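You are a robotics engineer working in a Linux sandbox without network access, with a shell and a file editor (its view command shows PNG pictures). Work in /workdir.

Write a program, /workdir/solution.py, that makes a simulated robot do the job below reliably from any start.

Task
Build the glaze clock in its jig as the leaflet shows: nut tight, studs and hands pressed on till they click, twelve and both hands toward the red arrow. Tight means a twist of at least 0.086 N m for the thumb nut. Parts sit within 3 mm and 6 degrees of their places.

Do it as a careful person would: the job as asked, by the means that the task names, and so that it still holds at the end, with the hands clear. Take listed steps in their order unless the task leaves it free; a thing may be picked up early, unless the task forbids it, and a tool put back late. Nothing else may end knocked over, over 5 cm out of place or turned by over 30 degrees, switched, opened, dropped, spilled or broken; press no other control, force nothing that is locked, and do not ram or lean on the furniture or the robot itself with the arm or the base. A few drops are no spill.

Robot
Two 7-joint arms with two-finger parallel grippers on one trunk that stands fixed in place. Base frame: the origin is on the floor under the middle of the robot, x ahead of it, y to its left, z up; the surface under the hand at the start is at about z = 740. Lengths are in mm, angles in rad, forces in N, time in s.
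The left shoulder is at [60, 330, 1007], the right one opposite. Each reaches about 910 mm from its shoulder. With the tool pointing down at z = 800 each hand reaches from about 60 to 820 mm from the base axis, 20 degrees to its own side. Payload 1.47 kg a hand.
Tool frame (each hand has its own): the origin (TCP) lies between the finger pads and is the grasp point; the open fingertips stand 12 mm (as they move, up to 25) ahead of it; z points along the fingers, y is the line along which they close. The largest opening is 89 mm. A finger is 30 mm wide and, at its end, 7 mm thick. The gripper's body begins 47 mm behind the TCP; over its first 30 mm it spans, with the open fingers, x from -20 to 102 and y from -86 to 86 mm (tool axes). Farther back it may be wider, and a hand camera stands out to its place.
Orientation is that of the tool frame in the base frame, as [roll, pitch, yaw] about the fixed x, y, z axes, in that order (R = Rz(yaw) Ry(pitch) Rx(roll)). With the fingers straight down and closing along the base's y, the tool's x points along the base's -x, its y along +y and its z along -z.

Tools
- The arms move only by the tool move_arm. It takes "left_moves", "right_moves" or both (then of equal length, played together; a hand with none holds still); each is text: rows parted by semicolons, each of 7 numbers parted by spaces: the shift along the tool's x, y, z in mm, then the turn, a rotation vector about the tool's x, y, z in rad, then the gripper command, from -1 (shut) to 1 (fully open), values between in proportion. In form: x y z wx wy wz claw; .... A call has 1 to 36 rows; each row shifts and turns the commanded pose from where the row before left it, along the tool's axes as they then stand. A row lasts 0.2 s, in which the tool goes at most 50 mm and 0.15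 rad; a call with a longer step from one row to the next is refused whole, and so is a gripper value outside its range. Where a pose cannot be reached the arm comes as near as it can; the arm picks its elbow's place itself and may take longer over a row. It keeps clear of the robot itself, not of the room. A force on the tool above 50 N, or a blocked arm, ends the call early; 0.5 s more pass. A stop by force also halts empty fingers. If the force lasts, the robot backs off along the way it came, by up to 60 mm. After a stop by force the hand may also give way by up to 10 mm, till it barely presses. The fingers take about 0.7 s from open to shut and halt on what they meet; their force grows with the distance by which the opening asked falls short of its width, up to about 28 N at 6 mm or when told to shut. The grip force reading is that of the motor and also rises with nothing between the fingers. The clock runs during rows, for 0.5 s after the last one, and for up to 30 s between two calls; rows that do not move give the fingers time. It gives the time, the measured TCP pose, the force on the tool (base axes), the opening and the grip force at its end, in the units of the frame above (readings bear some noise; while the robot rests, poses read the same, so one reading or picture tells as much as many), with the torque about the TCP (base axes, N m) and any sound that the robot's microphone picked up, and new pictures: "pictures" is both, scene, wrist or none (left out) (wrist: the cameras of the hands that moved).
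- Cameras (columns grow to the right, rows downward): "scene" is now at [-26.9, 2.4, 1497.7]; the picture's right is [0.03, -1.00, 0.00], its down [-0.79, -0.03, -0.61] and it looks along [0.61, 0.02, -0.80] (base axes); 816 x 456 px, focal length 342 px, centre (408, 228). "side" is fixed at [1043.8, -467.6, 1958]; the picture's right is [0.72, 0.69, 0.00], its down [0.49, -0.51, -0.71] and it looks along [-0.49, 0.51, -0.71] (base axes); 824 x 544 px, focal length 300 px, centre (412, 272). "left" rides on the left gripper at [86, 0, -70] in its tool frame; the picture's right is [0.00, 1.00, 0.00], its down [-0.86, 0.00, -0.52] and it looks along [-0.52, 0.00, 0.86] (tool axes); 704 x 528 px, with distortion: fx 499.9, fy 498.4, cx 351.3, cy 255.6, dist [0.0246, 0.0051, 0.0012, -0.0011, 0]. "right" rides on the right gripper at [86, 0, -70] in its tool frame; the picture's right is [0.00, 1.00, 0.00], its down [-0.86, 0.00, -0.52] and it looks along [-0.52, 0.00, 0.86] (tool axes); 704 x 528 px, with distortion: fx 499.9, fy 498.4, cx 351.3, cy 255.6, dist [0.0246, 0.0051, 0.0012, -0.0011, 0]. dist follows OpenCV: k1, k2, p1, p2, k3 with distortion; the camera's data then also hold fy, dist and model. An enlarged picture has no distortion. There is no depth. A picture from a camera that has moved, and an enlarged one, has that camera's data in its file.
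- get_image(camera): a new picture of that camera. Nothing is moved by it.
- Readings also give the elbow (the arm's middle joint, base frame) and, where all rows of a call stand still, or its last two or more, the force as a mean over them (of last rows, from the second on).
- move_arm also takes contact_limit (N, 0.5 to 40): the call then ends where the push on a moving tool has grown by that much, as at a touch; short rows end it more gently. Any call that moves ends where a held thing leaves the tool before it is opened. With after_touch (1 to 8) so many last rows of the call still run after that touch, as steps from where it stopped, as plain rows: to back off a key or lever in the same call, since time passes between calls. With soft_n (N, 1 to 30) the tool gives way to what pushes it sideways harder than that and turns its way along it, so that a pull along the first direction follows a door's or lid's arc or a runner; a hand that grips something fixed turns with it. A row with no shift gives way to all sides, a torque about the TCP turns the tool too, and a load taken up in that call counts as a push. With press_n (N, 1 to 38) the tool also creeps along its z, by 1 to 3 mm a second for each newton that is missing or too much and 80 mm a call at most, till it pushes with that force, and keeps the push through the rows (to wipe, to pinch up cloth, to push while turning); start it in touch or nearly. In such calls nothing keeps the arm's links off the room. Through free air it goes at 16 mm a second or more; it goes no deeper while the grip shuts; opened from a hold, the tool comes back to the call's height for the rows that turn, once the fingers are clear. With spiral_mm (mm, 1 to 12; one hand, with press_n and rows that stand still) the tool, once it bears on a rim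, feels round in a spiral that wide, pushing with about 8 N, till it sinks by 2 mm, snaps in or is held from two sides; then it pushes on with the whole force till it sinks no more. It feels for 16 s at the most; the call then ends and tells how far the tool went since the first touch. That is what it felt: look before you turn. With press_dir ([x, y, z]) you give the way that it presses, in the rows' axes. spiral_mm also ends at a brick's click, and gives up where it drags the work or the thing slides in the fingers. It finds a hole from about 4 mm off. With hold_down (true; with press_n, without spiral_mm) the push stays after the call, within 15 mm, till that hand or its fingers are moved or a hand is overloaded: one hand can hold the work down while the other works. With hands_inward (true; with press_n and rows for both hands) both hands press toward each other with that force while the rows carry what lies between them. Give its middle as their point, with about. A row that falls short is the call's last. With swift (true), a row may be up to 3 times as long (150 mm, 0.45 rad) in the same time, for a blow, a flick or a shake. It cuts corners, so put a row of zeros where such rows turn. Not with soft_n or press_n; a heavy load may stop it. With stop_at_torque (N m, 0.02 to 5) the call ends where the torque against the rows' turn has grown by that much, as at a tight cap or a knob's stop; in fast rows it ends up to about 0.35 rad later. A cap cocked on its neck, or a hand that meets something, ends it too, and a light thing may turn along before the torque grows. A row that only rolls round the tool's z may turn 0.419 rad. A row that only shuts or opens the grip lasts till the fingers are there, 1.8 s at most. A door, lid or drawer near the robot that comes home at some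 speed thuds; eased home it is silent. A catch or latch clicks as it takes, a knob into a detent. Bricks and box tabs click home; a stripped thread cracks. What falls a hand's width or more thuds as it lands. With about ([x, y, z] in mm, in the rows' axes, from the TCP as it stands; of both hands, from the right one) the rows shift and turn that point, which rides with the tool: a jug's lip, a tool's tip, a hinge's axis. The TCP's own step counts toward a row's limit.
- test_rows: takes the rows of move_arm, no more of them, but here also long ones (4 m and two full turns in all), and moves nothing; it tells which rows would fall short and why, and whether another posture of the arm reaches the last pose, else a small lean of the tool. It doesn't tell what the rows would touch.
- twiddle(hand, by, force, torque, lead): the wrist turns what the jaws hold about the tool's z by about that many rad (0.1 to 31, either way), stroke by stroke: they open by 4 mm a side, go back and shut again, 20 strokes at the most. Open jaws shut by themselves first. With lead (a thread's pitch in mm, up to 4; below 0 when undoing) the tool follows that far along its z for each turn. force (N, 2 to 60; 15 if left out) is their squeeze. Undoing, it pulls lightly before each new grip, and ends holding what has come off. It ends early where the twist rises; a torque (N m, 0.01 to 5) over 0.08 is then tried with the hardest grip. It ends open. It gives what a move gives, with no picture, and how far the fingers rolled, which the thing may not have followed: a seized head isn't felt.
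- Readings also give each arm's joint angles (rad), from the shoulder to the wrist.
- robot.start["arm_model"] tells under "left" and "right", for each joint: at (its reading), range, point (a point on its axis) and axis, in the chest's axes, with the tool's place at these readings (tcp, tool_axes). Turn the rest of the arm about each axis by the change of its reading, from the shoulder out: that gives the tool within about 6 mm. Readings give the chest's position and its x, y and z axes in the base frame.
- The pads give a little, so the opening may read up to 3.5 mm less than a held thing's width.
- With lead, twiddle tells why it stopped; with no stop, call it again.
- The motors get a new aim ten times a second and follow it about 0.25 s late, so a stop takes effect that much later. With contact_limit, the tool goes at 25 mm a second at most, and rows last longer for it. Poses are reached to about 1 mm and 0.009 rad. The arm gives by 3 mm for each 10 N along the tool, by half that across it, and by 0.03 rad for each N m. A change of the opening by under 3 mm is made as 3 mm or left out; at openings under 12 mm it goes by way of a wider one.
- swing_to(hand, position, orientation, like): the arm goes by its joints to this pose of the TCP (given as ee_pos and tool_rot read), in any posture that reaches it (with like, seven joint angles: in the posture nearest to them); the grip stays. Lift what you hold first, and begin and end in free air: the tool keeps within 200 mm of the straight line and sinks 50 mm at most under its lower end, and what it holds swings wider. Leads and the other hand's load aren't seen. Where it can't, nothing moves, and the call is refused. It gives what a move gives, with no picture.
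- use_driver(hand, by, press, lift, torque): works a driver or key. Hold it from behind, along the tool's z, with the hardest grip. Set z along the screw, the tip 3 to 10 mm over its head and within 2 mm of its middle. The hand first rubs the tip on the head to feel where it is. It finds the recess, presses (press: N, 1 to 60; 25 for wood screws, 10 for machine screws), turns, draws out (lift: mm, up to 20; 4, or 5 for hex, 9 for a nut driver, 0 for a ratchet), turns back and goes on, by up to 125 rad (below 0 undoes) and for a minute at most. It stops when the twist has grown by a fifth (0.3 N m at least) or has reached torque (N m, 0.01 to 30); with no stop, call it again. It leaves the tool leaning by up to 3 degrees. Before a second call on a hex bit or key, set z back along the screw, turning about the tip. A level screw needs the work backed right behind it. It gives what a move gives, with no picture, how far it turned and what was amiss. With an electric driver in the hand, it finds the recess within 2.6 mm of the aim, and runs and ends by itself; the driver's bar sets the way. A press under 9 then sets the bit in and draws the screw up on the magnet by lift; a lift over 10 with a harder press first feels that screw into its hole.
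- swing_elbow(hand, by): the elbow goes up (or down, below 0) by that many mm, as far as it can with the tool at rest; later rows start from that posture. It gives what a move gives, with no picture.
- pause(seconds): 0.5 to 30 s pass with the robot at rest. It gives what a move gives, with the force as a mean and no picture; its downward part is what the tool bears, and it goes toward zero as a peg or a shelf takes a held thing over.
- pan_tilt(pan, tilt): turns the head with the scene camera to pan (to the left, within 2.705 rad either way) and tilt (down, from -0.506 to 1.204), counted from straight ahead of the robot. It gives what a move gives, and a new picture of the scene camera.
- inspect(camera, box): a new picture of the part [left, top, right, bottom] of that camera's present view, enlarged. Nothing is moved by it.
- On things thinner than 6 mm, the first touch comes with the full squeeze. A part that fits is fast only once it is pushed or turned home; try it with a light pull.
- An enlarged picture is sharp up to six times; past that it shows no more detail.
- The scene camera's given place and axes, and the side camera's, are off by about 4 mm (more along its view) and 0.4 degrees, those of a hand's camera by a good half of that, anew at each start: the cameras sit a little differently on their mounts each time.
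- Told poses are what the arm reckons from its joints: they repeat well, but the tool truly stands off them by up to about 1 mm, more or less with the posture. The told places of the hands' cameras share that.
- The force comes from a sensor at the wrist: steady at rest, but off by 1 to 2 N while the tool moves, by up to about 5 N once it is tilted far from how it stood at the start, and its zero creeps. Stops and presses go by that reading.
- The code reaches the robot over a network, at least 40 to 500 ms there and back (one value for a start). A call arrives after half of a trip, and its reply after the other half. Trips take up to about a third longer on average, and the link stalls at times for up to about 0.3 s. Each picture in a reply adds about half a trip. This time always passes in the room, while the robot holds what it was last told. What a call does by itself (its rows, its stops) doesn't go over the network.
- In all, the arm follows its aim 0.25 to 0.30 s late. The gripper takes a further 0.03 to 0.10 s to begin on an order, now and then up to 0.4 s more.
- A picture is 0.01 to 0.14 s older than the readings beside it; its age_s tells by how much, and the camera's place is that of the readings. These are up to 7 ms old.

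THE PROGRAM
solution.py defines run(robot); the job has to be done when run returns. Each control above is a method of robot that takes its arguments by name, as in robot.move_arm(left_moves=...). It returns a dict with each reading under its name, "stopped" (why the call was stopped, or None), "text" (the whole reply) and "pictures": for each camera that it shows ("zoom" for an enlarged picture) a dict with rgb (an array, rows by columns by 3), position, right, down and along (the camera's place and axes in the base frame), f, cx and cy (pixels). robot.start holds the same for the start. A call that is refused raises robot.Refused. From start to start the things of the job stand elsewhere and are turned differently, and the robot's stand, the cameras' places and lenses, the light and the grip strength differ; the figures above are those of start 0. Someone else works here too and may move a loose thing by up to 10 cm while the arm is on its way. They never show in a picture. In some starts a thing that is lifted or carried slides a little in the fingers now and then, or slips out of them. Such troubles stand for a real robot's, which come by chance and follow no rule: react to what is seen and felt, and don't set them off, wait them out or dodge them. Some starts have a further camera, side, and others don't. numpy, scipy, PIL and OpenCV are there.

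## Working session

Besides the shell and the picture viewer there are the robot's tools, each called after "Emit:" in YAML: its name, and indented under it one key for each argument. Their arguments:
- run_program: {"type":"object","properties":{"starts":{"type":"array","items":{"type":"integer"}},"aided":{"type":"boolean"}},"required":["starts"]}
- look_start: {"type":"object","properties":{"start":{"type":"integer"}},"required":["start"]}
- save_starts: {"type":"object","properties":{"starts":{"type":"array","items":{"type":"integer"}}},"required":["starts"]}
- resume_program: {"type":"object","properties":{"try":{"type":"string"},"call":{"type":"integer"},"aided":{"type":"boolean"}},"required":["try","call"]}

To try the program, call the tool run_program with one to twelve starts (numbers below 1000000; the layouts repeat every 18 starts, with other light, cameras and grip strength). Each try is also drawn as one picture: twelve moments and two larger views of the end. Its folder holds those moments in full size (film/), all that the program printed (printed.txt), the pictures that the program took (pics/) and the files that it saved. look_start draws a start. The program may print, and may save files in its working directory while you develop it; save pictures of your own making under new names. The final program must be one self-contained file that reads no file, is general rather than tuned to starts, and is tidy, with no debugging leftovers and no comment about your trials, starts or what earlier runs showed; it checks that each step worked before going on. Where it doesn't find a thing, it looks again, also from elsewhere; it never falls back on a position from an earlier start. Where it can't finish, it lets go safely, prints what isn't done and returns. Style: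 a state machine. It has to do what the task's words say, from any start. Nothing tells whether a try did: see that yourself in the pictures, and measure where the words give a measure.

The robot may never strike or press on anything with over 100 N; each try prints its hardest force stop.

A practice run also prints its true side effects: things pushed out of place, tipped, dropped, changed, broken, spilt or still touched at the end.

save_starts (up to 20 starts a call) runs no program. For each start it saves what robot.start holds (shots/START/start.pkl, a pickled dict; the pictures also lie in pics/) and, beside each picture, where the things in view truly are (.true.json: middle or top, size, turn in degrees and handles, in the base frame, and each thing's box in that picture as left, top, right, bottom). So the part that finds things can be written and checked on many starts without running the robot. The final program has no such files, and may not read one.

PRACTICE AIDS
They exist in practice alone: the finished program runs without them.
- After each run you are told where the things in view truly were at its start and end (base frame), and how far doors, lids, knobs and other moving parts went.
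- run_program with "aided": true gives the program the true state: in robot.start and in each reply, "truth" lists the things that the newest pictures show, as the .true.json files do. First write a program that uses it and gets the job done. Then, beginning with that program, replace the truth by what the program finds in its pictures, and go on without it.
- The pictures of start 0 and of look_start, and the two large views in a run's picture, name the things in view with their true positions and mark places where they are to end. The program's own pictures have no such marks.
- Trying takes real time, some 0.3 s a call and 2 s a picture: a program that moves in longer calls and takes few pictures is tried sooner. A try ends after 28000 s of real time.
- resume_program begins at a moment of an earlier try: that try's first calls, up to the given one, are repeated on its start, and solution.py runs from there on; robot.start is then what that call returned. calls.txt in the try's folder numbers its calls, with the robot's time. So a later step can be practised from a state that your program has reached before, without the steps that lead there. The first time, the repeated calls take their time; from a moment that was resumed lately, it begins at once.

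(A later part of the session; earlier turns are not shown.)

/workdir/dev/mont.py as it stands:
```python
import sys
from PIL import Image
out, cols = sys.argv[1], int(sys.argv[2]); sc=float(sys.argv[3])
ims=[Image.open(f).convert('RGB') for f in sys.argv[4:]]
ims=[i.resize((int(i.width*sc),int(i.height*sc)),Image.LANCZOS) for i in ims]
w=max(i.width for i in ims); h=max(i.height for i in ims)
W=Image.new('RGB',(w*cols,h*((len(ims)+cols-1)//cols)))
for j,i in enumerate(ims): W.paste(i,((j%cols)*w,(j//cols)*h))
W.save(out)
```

Emit:
run_program:
  starts: [18,19,20]

```text
start 18: the program ran to its end; ended at 80 s after 60 calls; force stops 0; side effects: none; picture: runs/008_start18/film.png
truly, at the start (base frame, mm): clock movement middle [555.0, 107.0, 765.0], turned -121.0 degrees; clock face middle [586.0, 340.0, 750.0], turned 55.0 degrees; brass washer middle [530.0, -213.0, 759.0], turned -95.0 degrees; thumb nut middle [526.0, -259.0, 762.0], turned -95.0 degrees; hour stud middle [678.0, 97.0, 748.0], turned -52.0 degrees; hour stud middle [735.0, -367.0, 748.0], turned -39.0 degrees; hour stud middle [738.0, -327.0, 748.0], turned -161.0 degrees; hour stud middle [684.0, -369.0, 748.0], turned -144.0 degrees; hour stud middle [468.0, 98.0, 748.0], turned -19.0 degrees; hour stud middle [570.0, -415.0, 748.0], turned 82.0 degrees; hour stud middle [648.0, -429.0, 748.0], turned -56.0 degrees; hour stud middle [546.0, -136.0, 748.0], turned -74.0 degrees; hour stud middle [493.0, -29.0, 748.0], turned 150.0 degrees; hour stud middle [405.0, -320.0, 748.0], turned 147.0 degrees; hour stud middle [771.0, -129.0, 748.0], turned 87.0 degrees; hour stud middle [524.0, -107.0, 748.0], turned 59.0 degrees
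truly, at the end (base frame, mm): clock movement middle [624.0, 0.0, 777.0], turned -90.0 degrees; clock face middle [586.0, 340.0, 750.0], turned 55.0 degrees; brass washer middle [530.0, -213.0, 759.0], turned -95.0 degrees; thumb nut middle [526.0, -259.0, 762.0], turned -95.0 degrees; hour stud middle [678.0, 97.0, 748.0], turned -52.0 degrees; hour stud middle [735.0, -367.0, 748.0], turned -39.0 degrees; hour stud middle [738.0, -327.0, 748.0], turned -161.0 degrees; hour stud middle [684.0, -369.0, 748.0], turned -144.0 degrees; hour stud middle [468.0, 98.0, 748.0], turned -19.0 degrees; hour stud middle [570.0, -415.0, 748.0], turned 82.0 degrees; hour stud middle [648.0, -429.0, 748.0], turned -56.0 degrees; hour stud middle [546.0, -136.0, 748.0], turned -74.0 degrees; hour stud middle [493.0, -29.0, 748.0], turned 150.0 degrees; hour stud middle [405.0, -320.0, 748.0], turned 147.0 degrees; hour stud middle [771.0, -129.0, 748.0], turned 87.0 degrees; hour stud middle [524.0, -107.0, 748.0], turned 59.0 degrees
Not fitted: movement, face, washer, nut, red stud, orange stud, yellow stud, green stud, teal stud, blue stud, purple stud, pink stud, white stud, tan stud, brown stud, black stud, hour hand, minute hand; no camera can be brought over [615.   1. 740.].

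start 19: the program ran to its end; ended at 984 s after 499 calls; force stops 0; side effects: none; picture: runs/008_start19/film.png
truly, at the start (base frame, mm): clock movement middle [508.0, 308.0, 765.0], turned -69.0 degrees; clock face middle [699.0, 441.0, 750.0], turned -73.0 degrees; brass washer middle [575.0, -73.0, 759.0], turned -92.0 degrees; thumb nut middle [573.0, -119.0, 762.0], turned -92.0 degrees; hour stud middle [592.0, -35.0, 748.0], turned -36.0 degrees; hour stud middle [721.0, -362.0, 748.0], turned -49.0 degrees; hour stud middle [640.0, -258.0, 748.0], turned 96.0 degrees; hour stud middle [675.0, 0.0, 748.0], turned 47.0 degrees; hour stud middle [522.0, -97.0, 748.0], turned -45.0 degrees; hour stud middle [792.0, 102.0, 748.0], turned 50.0 degrees; hour stud middle [512.0, 60.0, 748.0], turned -96.0 degrees; hour stud middle [623.0, 193.0, 751.0], turned -69.0 degrees; hour stud middle [814.0, 95.0, 748.0], turned -164.0 degrees; hour hand middle [584.0, -166.0, 762.0], turned -92.0 degrees; minute hand middle [590.0, -212.0, 764.0], turned -92.0 degrees
truly, at the end (base frame, mm): clock movement middle [674.0, 100.0, 777.0], turned -88.0 degrees; clock face middle [665.0, 100.0, 778.0], turned -85.0 degrees; brass washer middle [665.0, 100.0, 775.0], turned -74.0 degrees; thumb nut middle [665.0, 100.0, 780.0], turned -84.0 degrees; hour stud middle [720.0, 75.0, 779.0], turned 52.0 degrees; hour stud middle [700.0, 50.0, 779.0], turned 29.0 degrees; hour stud middle [671.0, 40.0, 779.0], turned -2.0 degrees; hour stud middle [639.0, 45.0, 779.0], turned -27.0 degrees; hour stud middle [615.0, 65.0, 779.0], turned 133.0 degrees; hour stud middle [604.0, 95.0, 779.0], turned 106.0 degrees; hour stud middle [512.0, 60.0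, 748.0], turned -96.0 degrees; hour stud middle [759.0, -295.0, 748.0], turned -82.0 degrees; hour stud middle [503.0, 146.0, 751.0], turned -8.0 degrees; hour hand middle [584.0, -166.0, 762.0], turned -92.0 degrees; minute hand middle [590.0, -212.0, 764.0], turned -92.0 degrees
Not fitted: pink stud, white stud, tan stud, brown stud, black stud, hour hand, minute hand; the pink stud is no longer where it was.

start 20: the program ran to its end; ended at 598 s after 309 calls; force stops 0; side effects: none; picture: runs/008_start20/film.png
truly, at the start (base frame, mm): clock movement middle [328.0, 127.0, 765.0], turned -12.0 degrees; clock face middle [506.0, 310.0, 750.0], turned 7.0 degrees; brass washer middle [353.0, -102.0, 759.0], turned -92.0 degrees; thumb nut middle [351.0, -148.0, 762.0], turned -92.0 degrees; hour stud middle [303.0, -156.0, 748.0], turned -15.0 degrees; hour stud middle [583.0, 50.0, 750.0], turned 22.0 degrees; hour stud middle [473.0, -37.0, 748.0], turned 60.0 degrees; hour stud middle [620.0, -294.0, 748.0], turned 94.0 degrees; hour stud middle [439.0, -71.0, 748.0], turned 27.0 degrees; hour stud middle [567.0, -234.0, 748.0], turned -124.0 degrees; hour stud middle [321.0, -38.0, 748.0], turned 4.0 degrees; hour stud middle [306.0, -183.0, 748.0], turned 39.0 degrees; hour stud middle [567.0, -78.0, 748.0], turned -141.0 degrees; hour stud middle [307.0, -371.0, 748.0], turned -86.0 degrees; hour stud middle [306.0, -80.0, 748.0], turned 91.0 degrees; hour stud middle [307.0, 34.0, 748.0], turned -110.0 degrees
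truly, at the end (base frame, mm): clock movement middle [474.0, 50.0, 777.0], turned -88.0 degrees; clock face middle [466.0, 50.0, 778.0], turned -90.0 degrees; brass washer middle [465.0, 50.0, 775.0], turned -88.0 degrees; thumb nut middle [465.0, 50.0, 780.0], turned -92.0 degrees; hour stud middle [527.0, 50.0, 779.0], turned 70.0 degrees; hour stud middle [519.0, 19.0, 779.0], turned -131.0 degrees; hour stud middle [496.0, -3.0, 779.0], turned -73.0 degrees; hour stud middle [620.0, -294.0, 748.0], turned 94.0 degrees; hour stud middle [439.0, -71.0, 748.0], turned 27.0 degrees; hour stud middle [567.0, -234.0, 748.0], turned -124.0 degrees; hour stud middle [321.0, -38.0, 748.0], turned 4.0 degrees; hour stud middle [305.0, -183.0, 748.0], turned 38.0 degrees; hour stud middle [567.0, -78.0, 748.0], turned -141.0 degrees; hour stud middle [307.0, -371.0, 748.0], turned -86.0 degrees; hour stud middle [306.0, -80.0, 748.0], turned 91.0 degrees; hour stud middle [308.0, 34.0, 748.0], turned -110.0 degrees
Not fitted: green stud, teal stud, blue stud, purple stud, pink stud, white stud, tan stud, brown stud, black stud, hour hand, minute hand; no hand can get at the green stud.
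```

```bash
cd /workdir && grep -h "^!!" runs/008_start*/log.txt | uniq -c; echo; grep -v " move\| swin" runs/008_start18/log.txt | cut -c1-150 | sed -n 14,70p; echo; awk '/== LOCATE red stud/{c++} c>=1' runs/008_start20/log.txt | cut -c1-170 | head -90
```

```text
      1 !! the movement has left the fingers
      7 !! no camera can be brought over [615.   1. 740.]
      8 !! the pink stud is no longer where it was
      1 !! the fingers met something beside the red stud
      1 !! the yellow stud is no longer where it was
      8 !! no hand can get at the green stud

stud black stud [ 523. -107.  748.] 0.86
n001_board share 0.79/66 at [ 544.4 -281.4  750. ]
n002_board share 0.49/79 at [ 665.  -252.9  752. ]
n003_board share 0.98/81 at [613.7   0.9 752. ]
stud red stud [679. 102. 748.] 0.91
stud orange stud [ 738. -364.  748.] 0.88
stud yellow stud [ 738. -325.  748.] 0.92
stud green stud [769. 411. 748.] 0.39
stud teal stud [468. 102. 748.] 0.88
stud blue stud [ 576. -417.  748.] 0.74
stud purple stud [ 651. -427.  748.] 0.93
stud pink stud [ 550. -133.  748.] 0.93
stud white stud [492. -30. 748.] 0.79
stud tan stud [ 408. -318.  748.] 0.90
stud brown stud [ 771. -127.  748.] 0.88
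stud black stud [ 522. -105.  748.] 0.86
      saw blue stud [ 565.3 -411.8  748. ] axis [ 0.92 -0.38 -0.03] merit 0.65 score 1.34
      saw purple stud [ 643.6 -431.2  748. ] axis [ 0.66  0.75 -0.03] merit 0.96 score 1.85
      saw pink stud [ 541.8 -137.   748. ] axis [ 0.85  0.52 -0.03] merit 0.96 score 1.66
      saw tan stud [ 401.1 -321.9  748. ] axis [ 0.74  0.67 -0.03] merit 0.95 score 1.54
      saw orange stud [ 731.4 -369.5  748. ] axis [ 0.42  0.91 -0.03] merit 0.94 score 1.41
      saw yellow stud [ 736.8 -330.8  748. ] axis [-0.08  1.   -0.03] merit 0.96 score 1.67
      saw white stud [ 784.2 -407.8  748. ] axis [-0.03 -1.   -0.03] merit 0.66 score 1.75
      saw red stud [676.4  97.8 746. ] axis [-0.48 -0.16  0.86] merit 0.38 score 0.57
      saw teal stud [466.8  95.3 748. ] axis [ 0.09  1.   -0.03] merit 0.88 score 1.53
      saw pink stud [ 541.2 -137.   748. ] axis [ 0.86  0.52 -0.03] merit 0.96 score 1.64
      saw white stud [495.3 -24.6 751.1] axis [-0.58 -0.73 -0.35] merit 0.91 score 1.16
      saw brown stud [ 768.  -130.3  746.6] axis [-0.3   0.78  0.55] merit 0.69 score 1.05
      saw black stud [ 527.  -107.9  748. ] axis [-0.89  0.45 -0.03] merit 0.94 score 1.46
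== NEXT_PART 
n004_located_movement at [547.3 112.9 740. ]
      saw teal stud [468.3  94.8 748. ] axis [ 0.07  1.   -0.03] merit 0.81 score 1.39
      grip cost 0.1 -> 0.1 room 14.3 left slide 0.0 width 8.0 gap 16 lean 0.00 roll -0.12
n005_take_movement share 0.83/116 at [547.6 112.7 740. ]
!! no camera can be brought over [615.   1. 740.]
!! no camera can be brought over [615.   1. 740.]
!! no camera can be brought over [615.   1. 740.]
!! no camera can be brought over [615.   1. 740.]
!! no camera can be brought over [615.   1. 740.]
!! no camera can be brought over [615.   1. 740.]
!! no camera can be brought over [615.   1. 740.]

== LOCATE red stud
   305.3 r move17  p[283.6, -174.3, 832.6] w88.9 F[-0.4, 0.2, 0.1] q3=-0.476 
      saw red stud [ 302.9 -160.   748. ] axis [ 0.    1.   -0.03] merit 0.94 score 1.53
      saw pink stud [ 225.7 -129.6  746.7] axis [0.39 0.75 0.54] merit 0.78 score 1.42
      saw black stud [ 218.1 -106.1  748. ] axis [ 0.99 -0.16 -0.03] merit 0.78 score 1.52
n022_located_red_stud at [ 302.9 -160.   748. ]
== TAKE_STUD red stud
      grip cost -6.0 -> -6.0 room 7.3 right slide 3.6 width 6.8 gap 5 lean 0.00 roll -2.14
   310.4 r move18  p[302.6, -175.8, 797.3] w39.9 F[-0.3, -0.1, 0.4] q3=-0.08 
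n023_take_red_stud share 0.89/73 at [ 302.7 -159.7  748. ]
      moved by [-0.2   0.27  0.  ]
   311.8 r move1  p[302.5, -175.9, 797.4] w11.9 F[-0.4, -0.1, 0.1] q3=-0.082 
   312.6 r move1  p[303.0, -178.5, 787.5] w11.9 F[-0.6, -0.2, 0.1] q3=-0.086 
   314.3 r move7 {'contact_limit': 5.0} p[303.5, -178.0, 780.1] w11.9 F[-0.1, 0.2, 1.4] q3=-0.082 stopped in row 5 (right hand): the force on the tool changed by as much 
!! the fingers met something beside the red stud
== RECOVER red stud
   315.1 l move1  p[300.5, 419.3, 959.1] w88.9 F[1.0, 0.2, 0.2] q3=0.293 
   315.9 l move1  p[300.5, 419.3, 999.0] w88.9 F[1.2, 0.3, -0.3] q3=0.264 
   317.0 r move1  p[303.2, -178.2, 779.9] w17.8 F[-0.7, 0.0, 0.5] q3=-0.082 
   317.8 r move1  p[302.7, -178.5, 819.4] w17.8 F[-0.3, 0.1, 0.3] q3=-0.068 
== NEXT_PART red stud
== LOCATE red stud
   322.1 r move18  p[283.7, -173.3, 833.3] w88.9 F[0.0, -0.4, 0.4] q3=-0.457 
      saw red stud [ 302.7 -159.8  748. ] axis [-0.    1.   -0.03] merit 0.95 score 1.54
      saw pink stud [ 308.4 -185.4  748. ] axis [-0.8   0.59 -0.03] merit 0.96 score 1.64
      saw brown stud [310.9 -78.9 748. ] axis [-0.96 -0.26 -0.03] merit 0.94 score 1.51
      saw black stud [ 224.7 -101.4  746.3] axis [ 0.42 -0.67  0.61] merit 0.77 score 1.48
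n024_located_red_stud at [ 302.7 -159.8  748. ]
== TAKE_STUD red stud
      grip cost 0.1 -> 0.1 room 6.2 right slide 0.0 width 15.9 gap 9 lean 0.00 roll 0.94
   325.3 r move9  p[303.1, -153.5, 797.1] w52.8 F[-0.5, -0.1, 0.0] q3=-0.798 
n025_take_red_stud share 1.00/65 at [ 302.9 -160.3  748. ]
      moved by [ 0.22 -0.51  0.  ]
   326.5 r move1  p[303.1, -153.4, 797.4] w24.8 F[-0.4, 0.3, 0.3] q3=-0.791 
   327.3 r move1  p[302.6, -153.5, 786.9] w24.8 F[-0.2, 0.0, 0.3] q3=-0.812 
   329.4 r move7 {'contact_limit': 5.0} p[302.7, -153.5, 766.5] w24.8 F[-0.6, 0.0, 0.3] q3=-0.857 
   330.5 r move1  p[302.7, -153.4, 766.5] w15.7 F[-0.1, 0.4, 0.5] q3=-0.855 
   334.5 r move16  p[410.8, -322.9, 789.5] w15.7 F[-0.5, 0.2, 0.3] q3=-1.368 
   336.8 r move8 {'contact_limit': 3} p[410.5, -322.9, 766.4] w15.7 F[-0.2, 0.0, 0.4] q3=-1.211 
   337.8 r move1  p[410.4, -322.8, 766.4] w22.4 F[0.0, -0.1, 0.5] q3=-1.213 
   339.0 r move1  p[410.7, -322.7, 811.6] w22.4 F[-0.6, -0.1, 0.3] q3=-1.911 
== NEXT_PART red stud
== LOCATE red stud
   341.8 r move11  p[384.3, -329.6, 832.4] w88.9 F[-0.2, 0.3, 0.1] q3=-2.007 
      saw red stud [ 407.7 -329.   748. ] axis [ 0.35  0.94 -0.03] merit 0.95 score 1.52
      saw tan stud [ 302.7 -372.4  748. ] axis [ 0.95  0.32 -0.03] merit 0.92 score 1.42
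n026_located_red_stud at [ 407.7 -329.   748. ]
== TAKE_STUD red stud
      grip cost -6.0 -> -6.0 room 7.3 right slide 3.6 width 6.8 gap 5 lean 0.00 roll -1.89
   346.3 r move16  p[402.1, -343.5, 796.4] w39.5 F[-0.2, 0.1, 0.1] q3=-1.623 
n027_take_red_stud share 0.97/73 at [ 408.  -328.6  748. ]
      moved by [0.27 0.42 0.  ]
   347.7 r move1  p[401.9, -343.7, 797.0] w11.5 F[-0.4, 0.3, 0.4] q3=-1.627 
   348.5 r move1  p[401.2, -346.0, 787.3] w11.5 F[-0.1, -0.1, 0.1] q3=-1.585 
   350.6 r move7 {'contact_limit': 5.0} p[400.9, -346.4, 766.4] w11.5 F[-0.3, 0.4, 0.6] q3=-1.491 
   351.6 r move2 {'contact_limit': 5.0} p[402.1, -342.8, 766.7] w11.5 F[-0.3, 0.1, 0.6] q3=-1.491 
   352.6 r move1  p[402.1, -342.8, 766.6] w6.6 F[-0.3, 0.2, 0.4] q3=-1.491 
== HAND_OVER red stud
   356.3 r move15  p[434.1, -110.6, 824.4] w6.6 F[-0.4, 0.4, 0.0] q3=-1.351 
   359.1 l move10  p[428.5, -9.2, 899.0] w44.4 F[1.4, 0.4, 0.5] q3=0.771 
   360.3 l move3  p[429.3, -44.9, 864.3] w44.4 F[1.2, 0.2, 0.5] q3=0.799 
n028_offered_red_stud share 0.98/56 at [433.6 -86.2 823. ]
      offer change [-0.52 -0.97  0.33] [-0.047 -0.006  0.   ]
   361.3 l move1  p[429.0, -54.8, 852.3] w28.3 F[1.1, 0.4, 0.5] q3=0.819 
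   362.9 l move5 {'contact_limit': 5.0} p[428.6, -65.2, 842.2] w28.3 F[1.0, 0.3, 0.4] q3=0.822 
   364.1 l move1  p[428.7, -64.9, 842.1] w15.7 F[1.1, 1.0, 0.4] q3=0.822 
   365.2 r move1  p[434.0, -110.5, 824.5] w16.1 F[-0.4, -0.1, 0.1] q3=-1.351 
   366.2 l move2  p[428.3, -46.8, 859.1] w15.7 F[1.3, 0.4, -0.1] q3=0.824 
   367.2 r move2  p[433.7, -145.3, 859.5] w16.1 F[-0.4, 0.3, -0.1] q3=-1.581 
== PUT_IN_STUD red stud
   370.9 r move15  p[300.5, -420.7, 959.4] w16.1 F[-0.1, 0.4, -0.1] q3=-2.545 
   373.1 l move8  p[522.8, 49.9, 821.3] w15.7 F[1.2, 0.6, 0.1] q3=0.227 
n029_held_red_stud share 0.97/38 at [527.5  49.8 792.5]
      held change [-0.32  0.21  0.77] [ 0.    -0.012  0.   ]
      face shift [-1.24 -0.59 -0.11] share 1.00/100
   374.1 l move1  p[521.0, 49.3, 813.1] w15.7 F[1.3, 0.1, 0.3] q3=0.222 
   375.9 l move4 {'contact_limit': 3} p[521.3, 49.7, 804.5] w15.7 F[0.8, 0.5, 1.4] q3=0.218 stopped in row 4 (left hand): the force on the tool changed by as much as was 
      seat miss [ 0.35 -0.04  1.47]
== PRESS_HOME red stud
   377.1 l move3 {'press_n': 10} p[521.5, 49.3, 804.1] w15.7 F[-2.4, 3.2, 11.0] q3=0.216 
      seat miss [ 0.67 -0.46  1.09]
   378.3 l move3 {'press_n': 16} p[521.6, 49.6, 803.1] w15.7 F[-4.8, 5.3, 15.2] q3=0.216 heard: snap
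      seat miss [ 0.83 -0.1   0.1 ]
   379.8 l move1  p[521.5, 49.7, 803.0] w22.0 F[1.2, 0.4, 0.2] q3=0.216 
   380.6 l move1  p[521.0, 49.7, 839.8] w22.0 F[0.7, 0.7, -0.5] q3=0.229 
== CHECK_PART red stud
   381.4 l move1  p[521.4, 49.3, 849.9] w50.0 F[0.9, 0.2, -0.2] q3=0.23 
      face shift [ 0.02 -0.35 -0.07] share 0.97/130
n030_check_red_stud share 0.82/56 at [526.1  48.9 774.4]
      sits [ 0.   -0.02  0.12] 0.000
```

```bash
cd /workdir && awk '/n005_take/{c++} c>=1' runs/008_start18/log.txt | cut -c1-200 | head -16; echo; grep -v " move\| swin\|saw \|^stud\|grip cost\|moved by\|^n0.._\(take\|located\|held\|offered\|check\)" runs/008_start19/log.txt | cut -c1-150 | awk '/^==/{if($2=="LOCATE"||$2=="NEXT_PART")next} {print}' | head -130 | sed 's/^ *//' | tr '\n' ';' | sed 's/== /\n/g'
```

```text
n005_take_movement share 0.83/116 at [547.6 112.7 740. ]
      moved by [ 0.29 -0.23  0.  ]
   29.9 l move1  p[547.6, 112.4, 814.0] w24.0 F[-0.2, 0.0, 0.0] q3=0.401 
   30.7 l move1  p[547.9, 112.9, 804.3] w24.0 F[-0.2, 0.1, 0.4] q3=0.391 
   32.8 l move7 {'contact_limit': 5.0} p[547.8, 112.5, 783.9] w24.0 F[0.1, -0.2, 0.0] q3=0.375 
   34.0 l move1  p[547.5, 112.6, 783.7] w7.6 F[-0.2, 0.0, 0.2] q3=0.375 
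   36.6 l move10  p[614.3, 1.0, 820.5] w3.2 F[0.1, -0.4, 0.5] q3=0.269 
!! the movement has left the fingers
== RECOVER movement
   38.0 l move1  p[614.4, 0.9, 819.5] w10.0 F[0.2, -0.2, 0.2] q3=0.269 
   38.9 l move1  p[612.9, 1.6, 859.1] w10.0 F[-0.1, -0.1, -0.7] q3=0.278 
   39.7 r move1  p[300.1, -419.3, 958.9] w88.8 F[0.1, -0.1, 0.0] q3=-0.009 
   40.5 r move1  p[299.9, -420.0, 998.6] w88.8 F[0.1, 0.1, -0.3] q3=-0.01 
== NEXT_PART movement
== LOCATE movement
!! no camera can be brought over [615.   1. 740.]


PREPARE ;
SURVEY ;n001_board share 0.85/66 at [ 591.3 -141.8  750. ];n002_board share 0.51/79 at [ 715.8 -154.6  752. ];n003_board share 0.99/78 at [665.2  99.8 752. ];held change [ 0.39 -0.24  0.16] [-0.001  0.008  0.009];seat miss [0.47 0.53 0.46];n007_seated_movement share 0.66/212 at [665.9 100.3 752.2];
TAKE_STUD teal stud;
TAKE_STUD brown stud;
FIT_FACE face;held change [-1.   -0.86  3.97] [-0.043 -0.009 -0.007];seat miss [ 0.16 -0.41 14.59];seat miss [-0.03  0.34  5.69];seat miss [-3.41 -0.44 -0.29];n015_seated_face share 0.90/239 at [663.8  99.3 774.2];
PUT_ON_FITTING washer;held change [-0.42 -0.11  0.65] [ 0.     0.001 -0.   ];face shift [-0.36 -0.15  0.63] share 0.97/189;seat miss [-0.16  0.2   9.64];seat miss [ 0.48 -0.09  9.74];seat miss [2.18 0.94 1.15];
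CHECK_PART washer;face shift [1.86 1.95 0.04] share 0.92/217;sits [-0.25 -0.27 -2.25] -0.000;
PUT_ON_FITTING nut;held change [-0.15 -0.6  -0.53] [ 0.    -0.008  0.   ];face shift [ 2.06  2.53 -0.23] share 0.95/183;seat miss [-0.35 -0.56  5.77];
TIGHTEN_NUT nut;292.3 l twid {'by': 25, 'force': 15, 'torque': 0.13, 'lead': 1.0} p[665.2, 100.8, 808.0] w29.6 F[-0.5, 0.1, -0.2] q3=0.703 fingers rolled: 18.85 | ;362.2 l twid {'by': 25, 'force': 15, 'torque': 0.13, 'lead': 1.0} p[664.7, 101.6, 807.8] w29.9 F[-0.6, 0.3, -0.3] q3=0.654 fingers rolled: 18.85 | ;382.1 l twid {'by': 25, 'force': 15, 'torque': 0.13, 'lead': 1.0} p[664.6, 101.3, 807.8] w28.7 F[-0.6, 0.3, -0.2] q3=0.195 fingers rolled: 0.367 | ;
CHECK_PART nut;face shift [-0.68 -0.88 -0.03] share 0.91/223;sits [-0.12 -0.21 -0.92] -0.000;
TAKE_STUD red stud;
TAKE_STUD red stud;
HAND_OVER red stud;offer change [-0.64  0.18  0.38] [-0.051  0.015  0.   ];
PUT_IN_STUD red stud;held change [ 1.21 -0.27  0.35] [ 0.     0.029 -0.   ];face shift [-0.65 -0.96 -0.02] share 0.98/97;seat miss [0.36 0.16 1.16];
PRESS_HOME red stud;seat miss [ 1.01 -0.09  0.89];seat miss [ 1.21 -0.11  1.19];seat miss [ 2.13 -0.07 -1.59];
CHECK_PART red stud;face shift [-0.01  0.01 -0.17] share 0.95/130;sits [-0.01  0.07  0.1 ] -0.000;
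TAKE_STUD orange stud;
TAKE_STUD orange stud;
HAND_OVER orange stud;offer change [0.98 0.05 1.13] [-0.047  0.016  0.   ];
PUT_IN_STUD orange stud;held change [-0.11  0.08 -0.03] [ 0.    -0.011  0.   ];face shift [-0.23  0.07 -0.32] share 1.00/90;seat miss [-0.02  0.02  2.04];
PRESS_HOME orange stud;seat miss [ 0.91 -0.13  2.  ];seat miss [ 1.09 -0.27  1.8 ];seat miss [ 1.4  -0.25  0.22];
CHECK_PART orange stud;face shift [-0.21  0.02  0.1 ] share 0.84/123;sits [-0.04  0.03 -0.05] 0.000;
TAKE_STUD yellow stud;
HAND_OVER yellow stud;offer change [-0.88 -0.51  0.68] [-0.049  0.004  0.   ];
PUT_IN_STUD yellow stud;held change [ 0.09 -0.96 -0.41] [-0.     0.016 -0.   ];face shift [0.58 0.95 0.09] share 0.97/80;seat miss [-0.17  0.11  1.44];
PRESS_HOME yellow stud;seat miss [0.44 0.13 1.16];seat miss [0.52 0.13 1.07];seat miss [ 0.6  -0.01 -0.62];
CHECK_PART yellow stud;face shift [-0.29 -0.78  0.36] share 0.80/115;sits [-0.05  0.08  0.19] 0.000;
TAKE_STUD green stud;
TAKE_STUD green stud;
HAND_OVER green stud;offer change [0.45 0.36 0.52] [-0.054 -0.01   0.   ];
PUT_IN_STUD green stud;held change [-1.43  0.1   0.51] [-0.   -0.02  0.  ];face shift [-0.28 -0.43  0.25] share 0.99/85;seat miss [0.05 0.21 1.32];
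PRESS_HOME green stud;seat miss [0.43 0.48 0.92];seat miss [0.61 0.53 0.84];seat miss [ 0.48  0.14 -0.06];
CHECK_PART green stud;face shift [ 0.15 -0.3   0.03] share 0.84/122;sits [0.01 0.06 0.13] 0.000;
TAKE_STUD teal stud;
HAND_OVER teal stud;offer change [-0.31  0.23  0.55] [-0.047 -0.011  0.   ];
PUT_IN_STUD teal stud;held change [0.3  0.14 0.23] [ 0.   -0.02  0.  ];face shift [-0.24 -0.39  0.03] share 0.85/75;seat miss [0.63 0.5  1.31];
PRESS_HOME teal stud;seat miss [0.59 0.58 1.01];seat miss [0.6  0.73 0.82];seat miss [ 0.25  0.43 -0.27];
CHECK_PART teal stud;face shift [ 0.16 -0.09  0.01] share 0.94/122;sits [ 0.   -0.    0.21] 0.000;
TAKE_STUD blue stud;
TAKE_STUD blue stud;
HAND_OVER blue stud;offer change [-0.16  0.26  1.2 ] [-0.039 -0.004 -0.   ];
PUT_IN_STUD blue stud;held change [-0.01 -0.44  0.89] [-0.    0.01 -0.  ];face shift [ 0.12  0.19 -0.58] share 0.86/109;seat miss [0.31 0.09 0.75];
PRESS_HOME blue stud;seat miss [ 0.47 -0.46  0.45];seat miss [ 0.41 -0.53  0.25];seat miss [ 0.05 -0.38 -0.84];
CHECK_PART blue stud;face shift [-0.26 -0.36  0.04] share 0.80/118;sits [0.25 0.25 0.26] 0.000;
TAKE_STUD purple stud;
TAKE_STUD purple stud;
HAND_OVER purple stud;offer change [-0.03 -0.75  0.73] [-0.044 -0.013 -0.   ];
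PUT_IN_STUD purple stud;held change [ 0.43 -0.39  1.16] [0.    0.003 0.   ];
```

```bash
cd /workdir && ls runs/008_start19/*pink*.jpg | head -3; ls runs/008_start20/*green*.jpg | head -2; ls runs/008_start20/*yellow*.jpg; python dev/mont.py /tmp/m.png 3 0.8 runs/008_start18/n002*.jpg $(ls runs/008_start19/*pink*.jpg | head -2) $(ls runs/008_start20/*green*.jpg | head -1) $(ls runs/008_start20/*yellow*.jpg | head -2)
```

```text
runs/008_start19/n069_located_pink_stud.jpg
runs/008_start19/n070_take_pink_stud.jpg
runs/008_start19/n071_located_pink_stud.jpg
runs/008_start20/n045_located_green_stud.jpg
runs/008_start20/n046_located_green_stud.jpg
runs/008_start20/n008_located_yellow_stud.jpg
runs/008_start20/n009_take_yellow_stud.jpg
runs/008_start20/n038_located_yellow_stud.jpg
runs/008_start20/n039_take_yellow_stud.jpg
runs/008_start20/n040_located_yellow_stud.jpg
runs/008_start20/n041_take_yellow_stud.jpg
runs/008_start20/n042_offered_yellow_stud.jpg
runs/008_start20/n043_held_yellow_stud.jpg
runs/008_start20/n044_check_yellow_stud.jpg
```

```bash
cd /workdir && python dev/mont.py /tmp/m.png 3 0.75 runs/008_start18/n002*.jpg runs/008_start19/n069*.jpg runs/008_start19/n070*.jpg runs/008_start20/n045*.jpg runs/008_start20/n038*.jpg runs/008_start20/n039*.jpg runs/008_start20/n042*.jpg runs/008_start20/n043*.jpg runs/008_start20/n044*.jpg
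```

```text
(no output)
```

View /tmp/m.png

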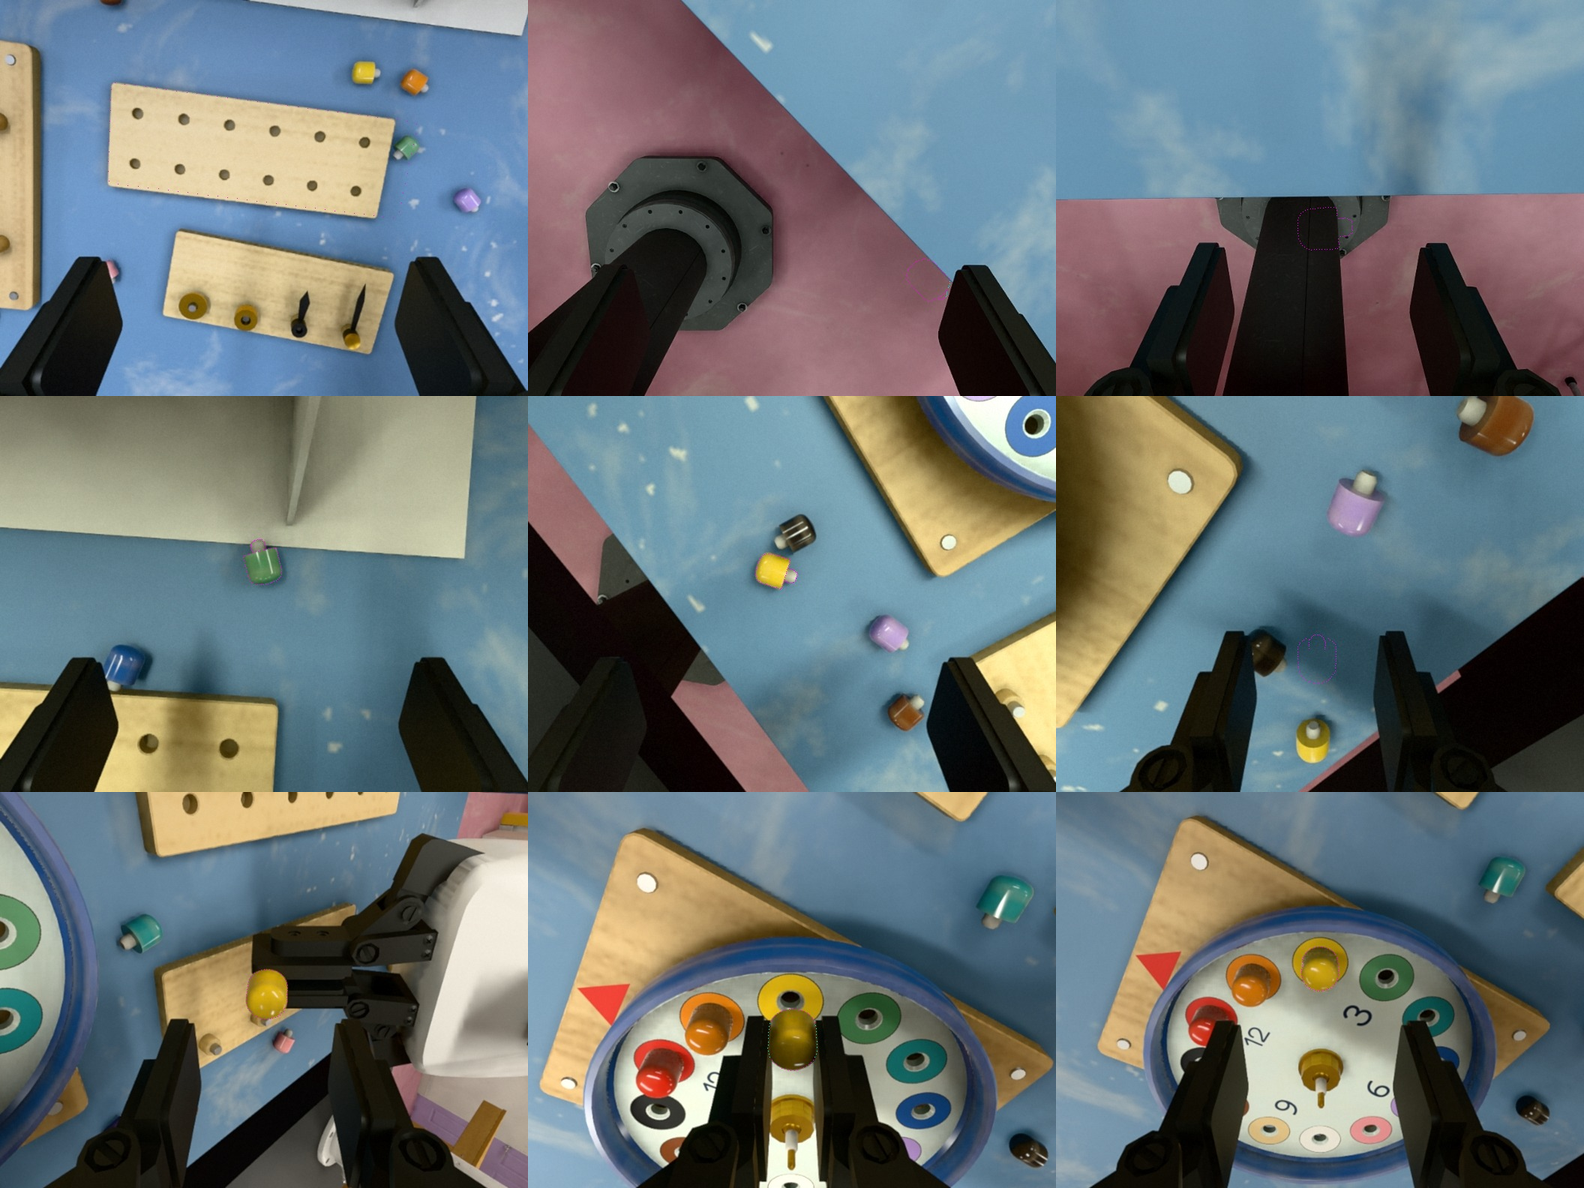

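```bash
cd /workdir && grep "spiral" runs/008_start*/log.txt | cut -c1-230; grep -B4 -A4 "twid" runs/008_start20/log.txt | cut -c1-190; ls runs/008_start20/film | tr '\n' ' '; python dev/mont.py /tmp/m.png 3 0.75 runs/008_start19/*check_washer*.jpg runs/008_start19/*check_nut*.jpg runs/008_start19/*held_washer*.jpg $(ls runs/008_start20/film/* | sed -n '6p;7p;9p')
```

```text
runs/008_start19/log.txt:   143.3 l move3 {'press_n': 6, 'spiral_mm': 3} p[645.1, 17.4, 800.3] w6.4 F[2.5, 1.4, 0.7] q3=0.372 the left tool went since the first touch: [0.2, -1.5, -0.3]
runs/008_start19/log.txt:   188.5 l move3 {'press_n': 6, 'spiral_mm': 3} p[665.8, 100.3, 799.3] w24.1 F[-0.9, 0.5, 0.8] q3=0.508 the left tool went since the first touch: [2.1, 1.6, 0.1] | stopped in row 3 (left hand): it sank and
runs/008_start20/log.txt:   132.1 r move3 {'press_n': 6, 'spiral_mm': 3} p[466.7, 49.8, 799.4] w23.4 F[-0.4, 0.2, 0.8] q3=0.663 the right tool went since the first touch: [-0.4, -0.8, -7.0] | stopped in row 3 (right hand): it sank
   157.3 r move1  p[465.8, 49.0, 850.3] w29.7 F[0.3, -0.2, -0.1] q3=0.74 
== TIGHTEN_NUT nut
   158.1 r move1  p[465.9, 50.2, 843.8] w29.7 F[0.5, 0.1, 0.2] q3=0.73 
   161.1 r move12 {'contact_limit': 5.0} p[466.4, 50.6, 808.9] w29.7 F[0.2, 0.0, 0.2] q3=0.684 
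   222.1 r twid {'by': 25, 'force': 15, 'torque': 0.13, 'lead': 1.0} p[465.6, 49.7, 806.3] w29.7 F[-0.3, -0.3, 0.3] q3=-0.576 fingers rolled: 19.024 | strokes: 7
   298.9 r twid {'by': 25, 'force': 15, 'torque': 0.13, 'lead': 1.0} p[465.3, 50.2, 804.7] w30.4 F[-0.2, 0.1, 0.2] q3=-0.375 fingers rolled: 17.977 | strokes: 8 | stopped: the twist at the w
   299.7 r move1  p[464.8, 49.6, 848.9] w30.4 F[0.3, 0.4, -0.1] q3=-0.4 
== CHECK_PART nut
   301.1 r move1  p[464.9, 49.5, 859.7] w50.4 F[-0.2, -0.1, 0.1] q3=-0.403 
      face shift [-0.35 -0.24  0.2 ] share 0.90/225
00_0s.png 01_20s.png 02_38s.png 03_71s.png 04_88s.png 05_110s.png 06_132s.png 07_222s.png 08_335s.png 09_422s.png 10_497s.png 11_598s.png 
```

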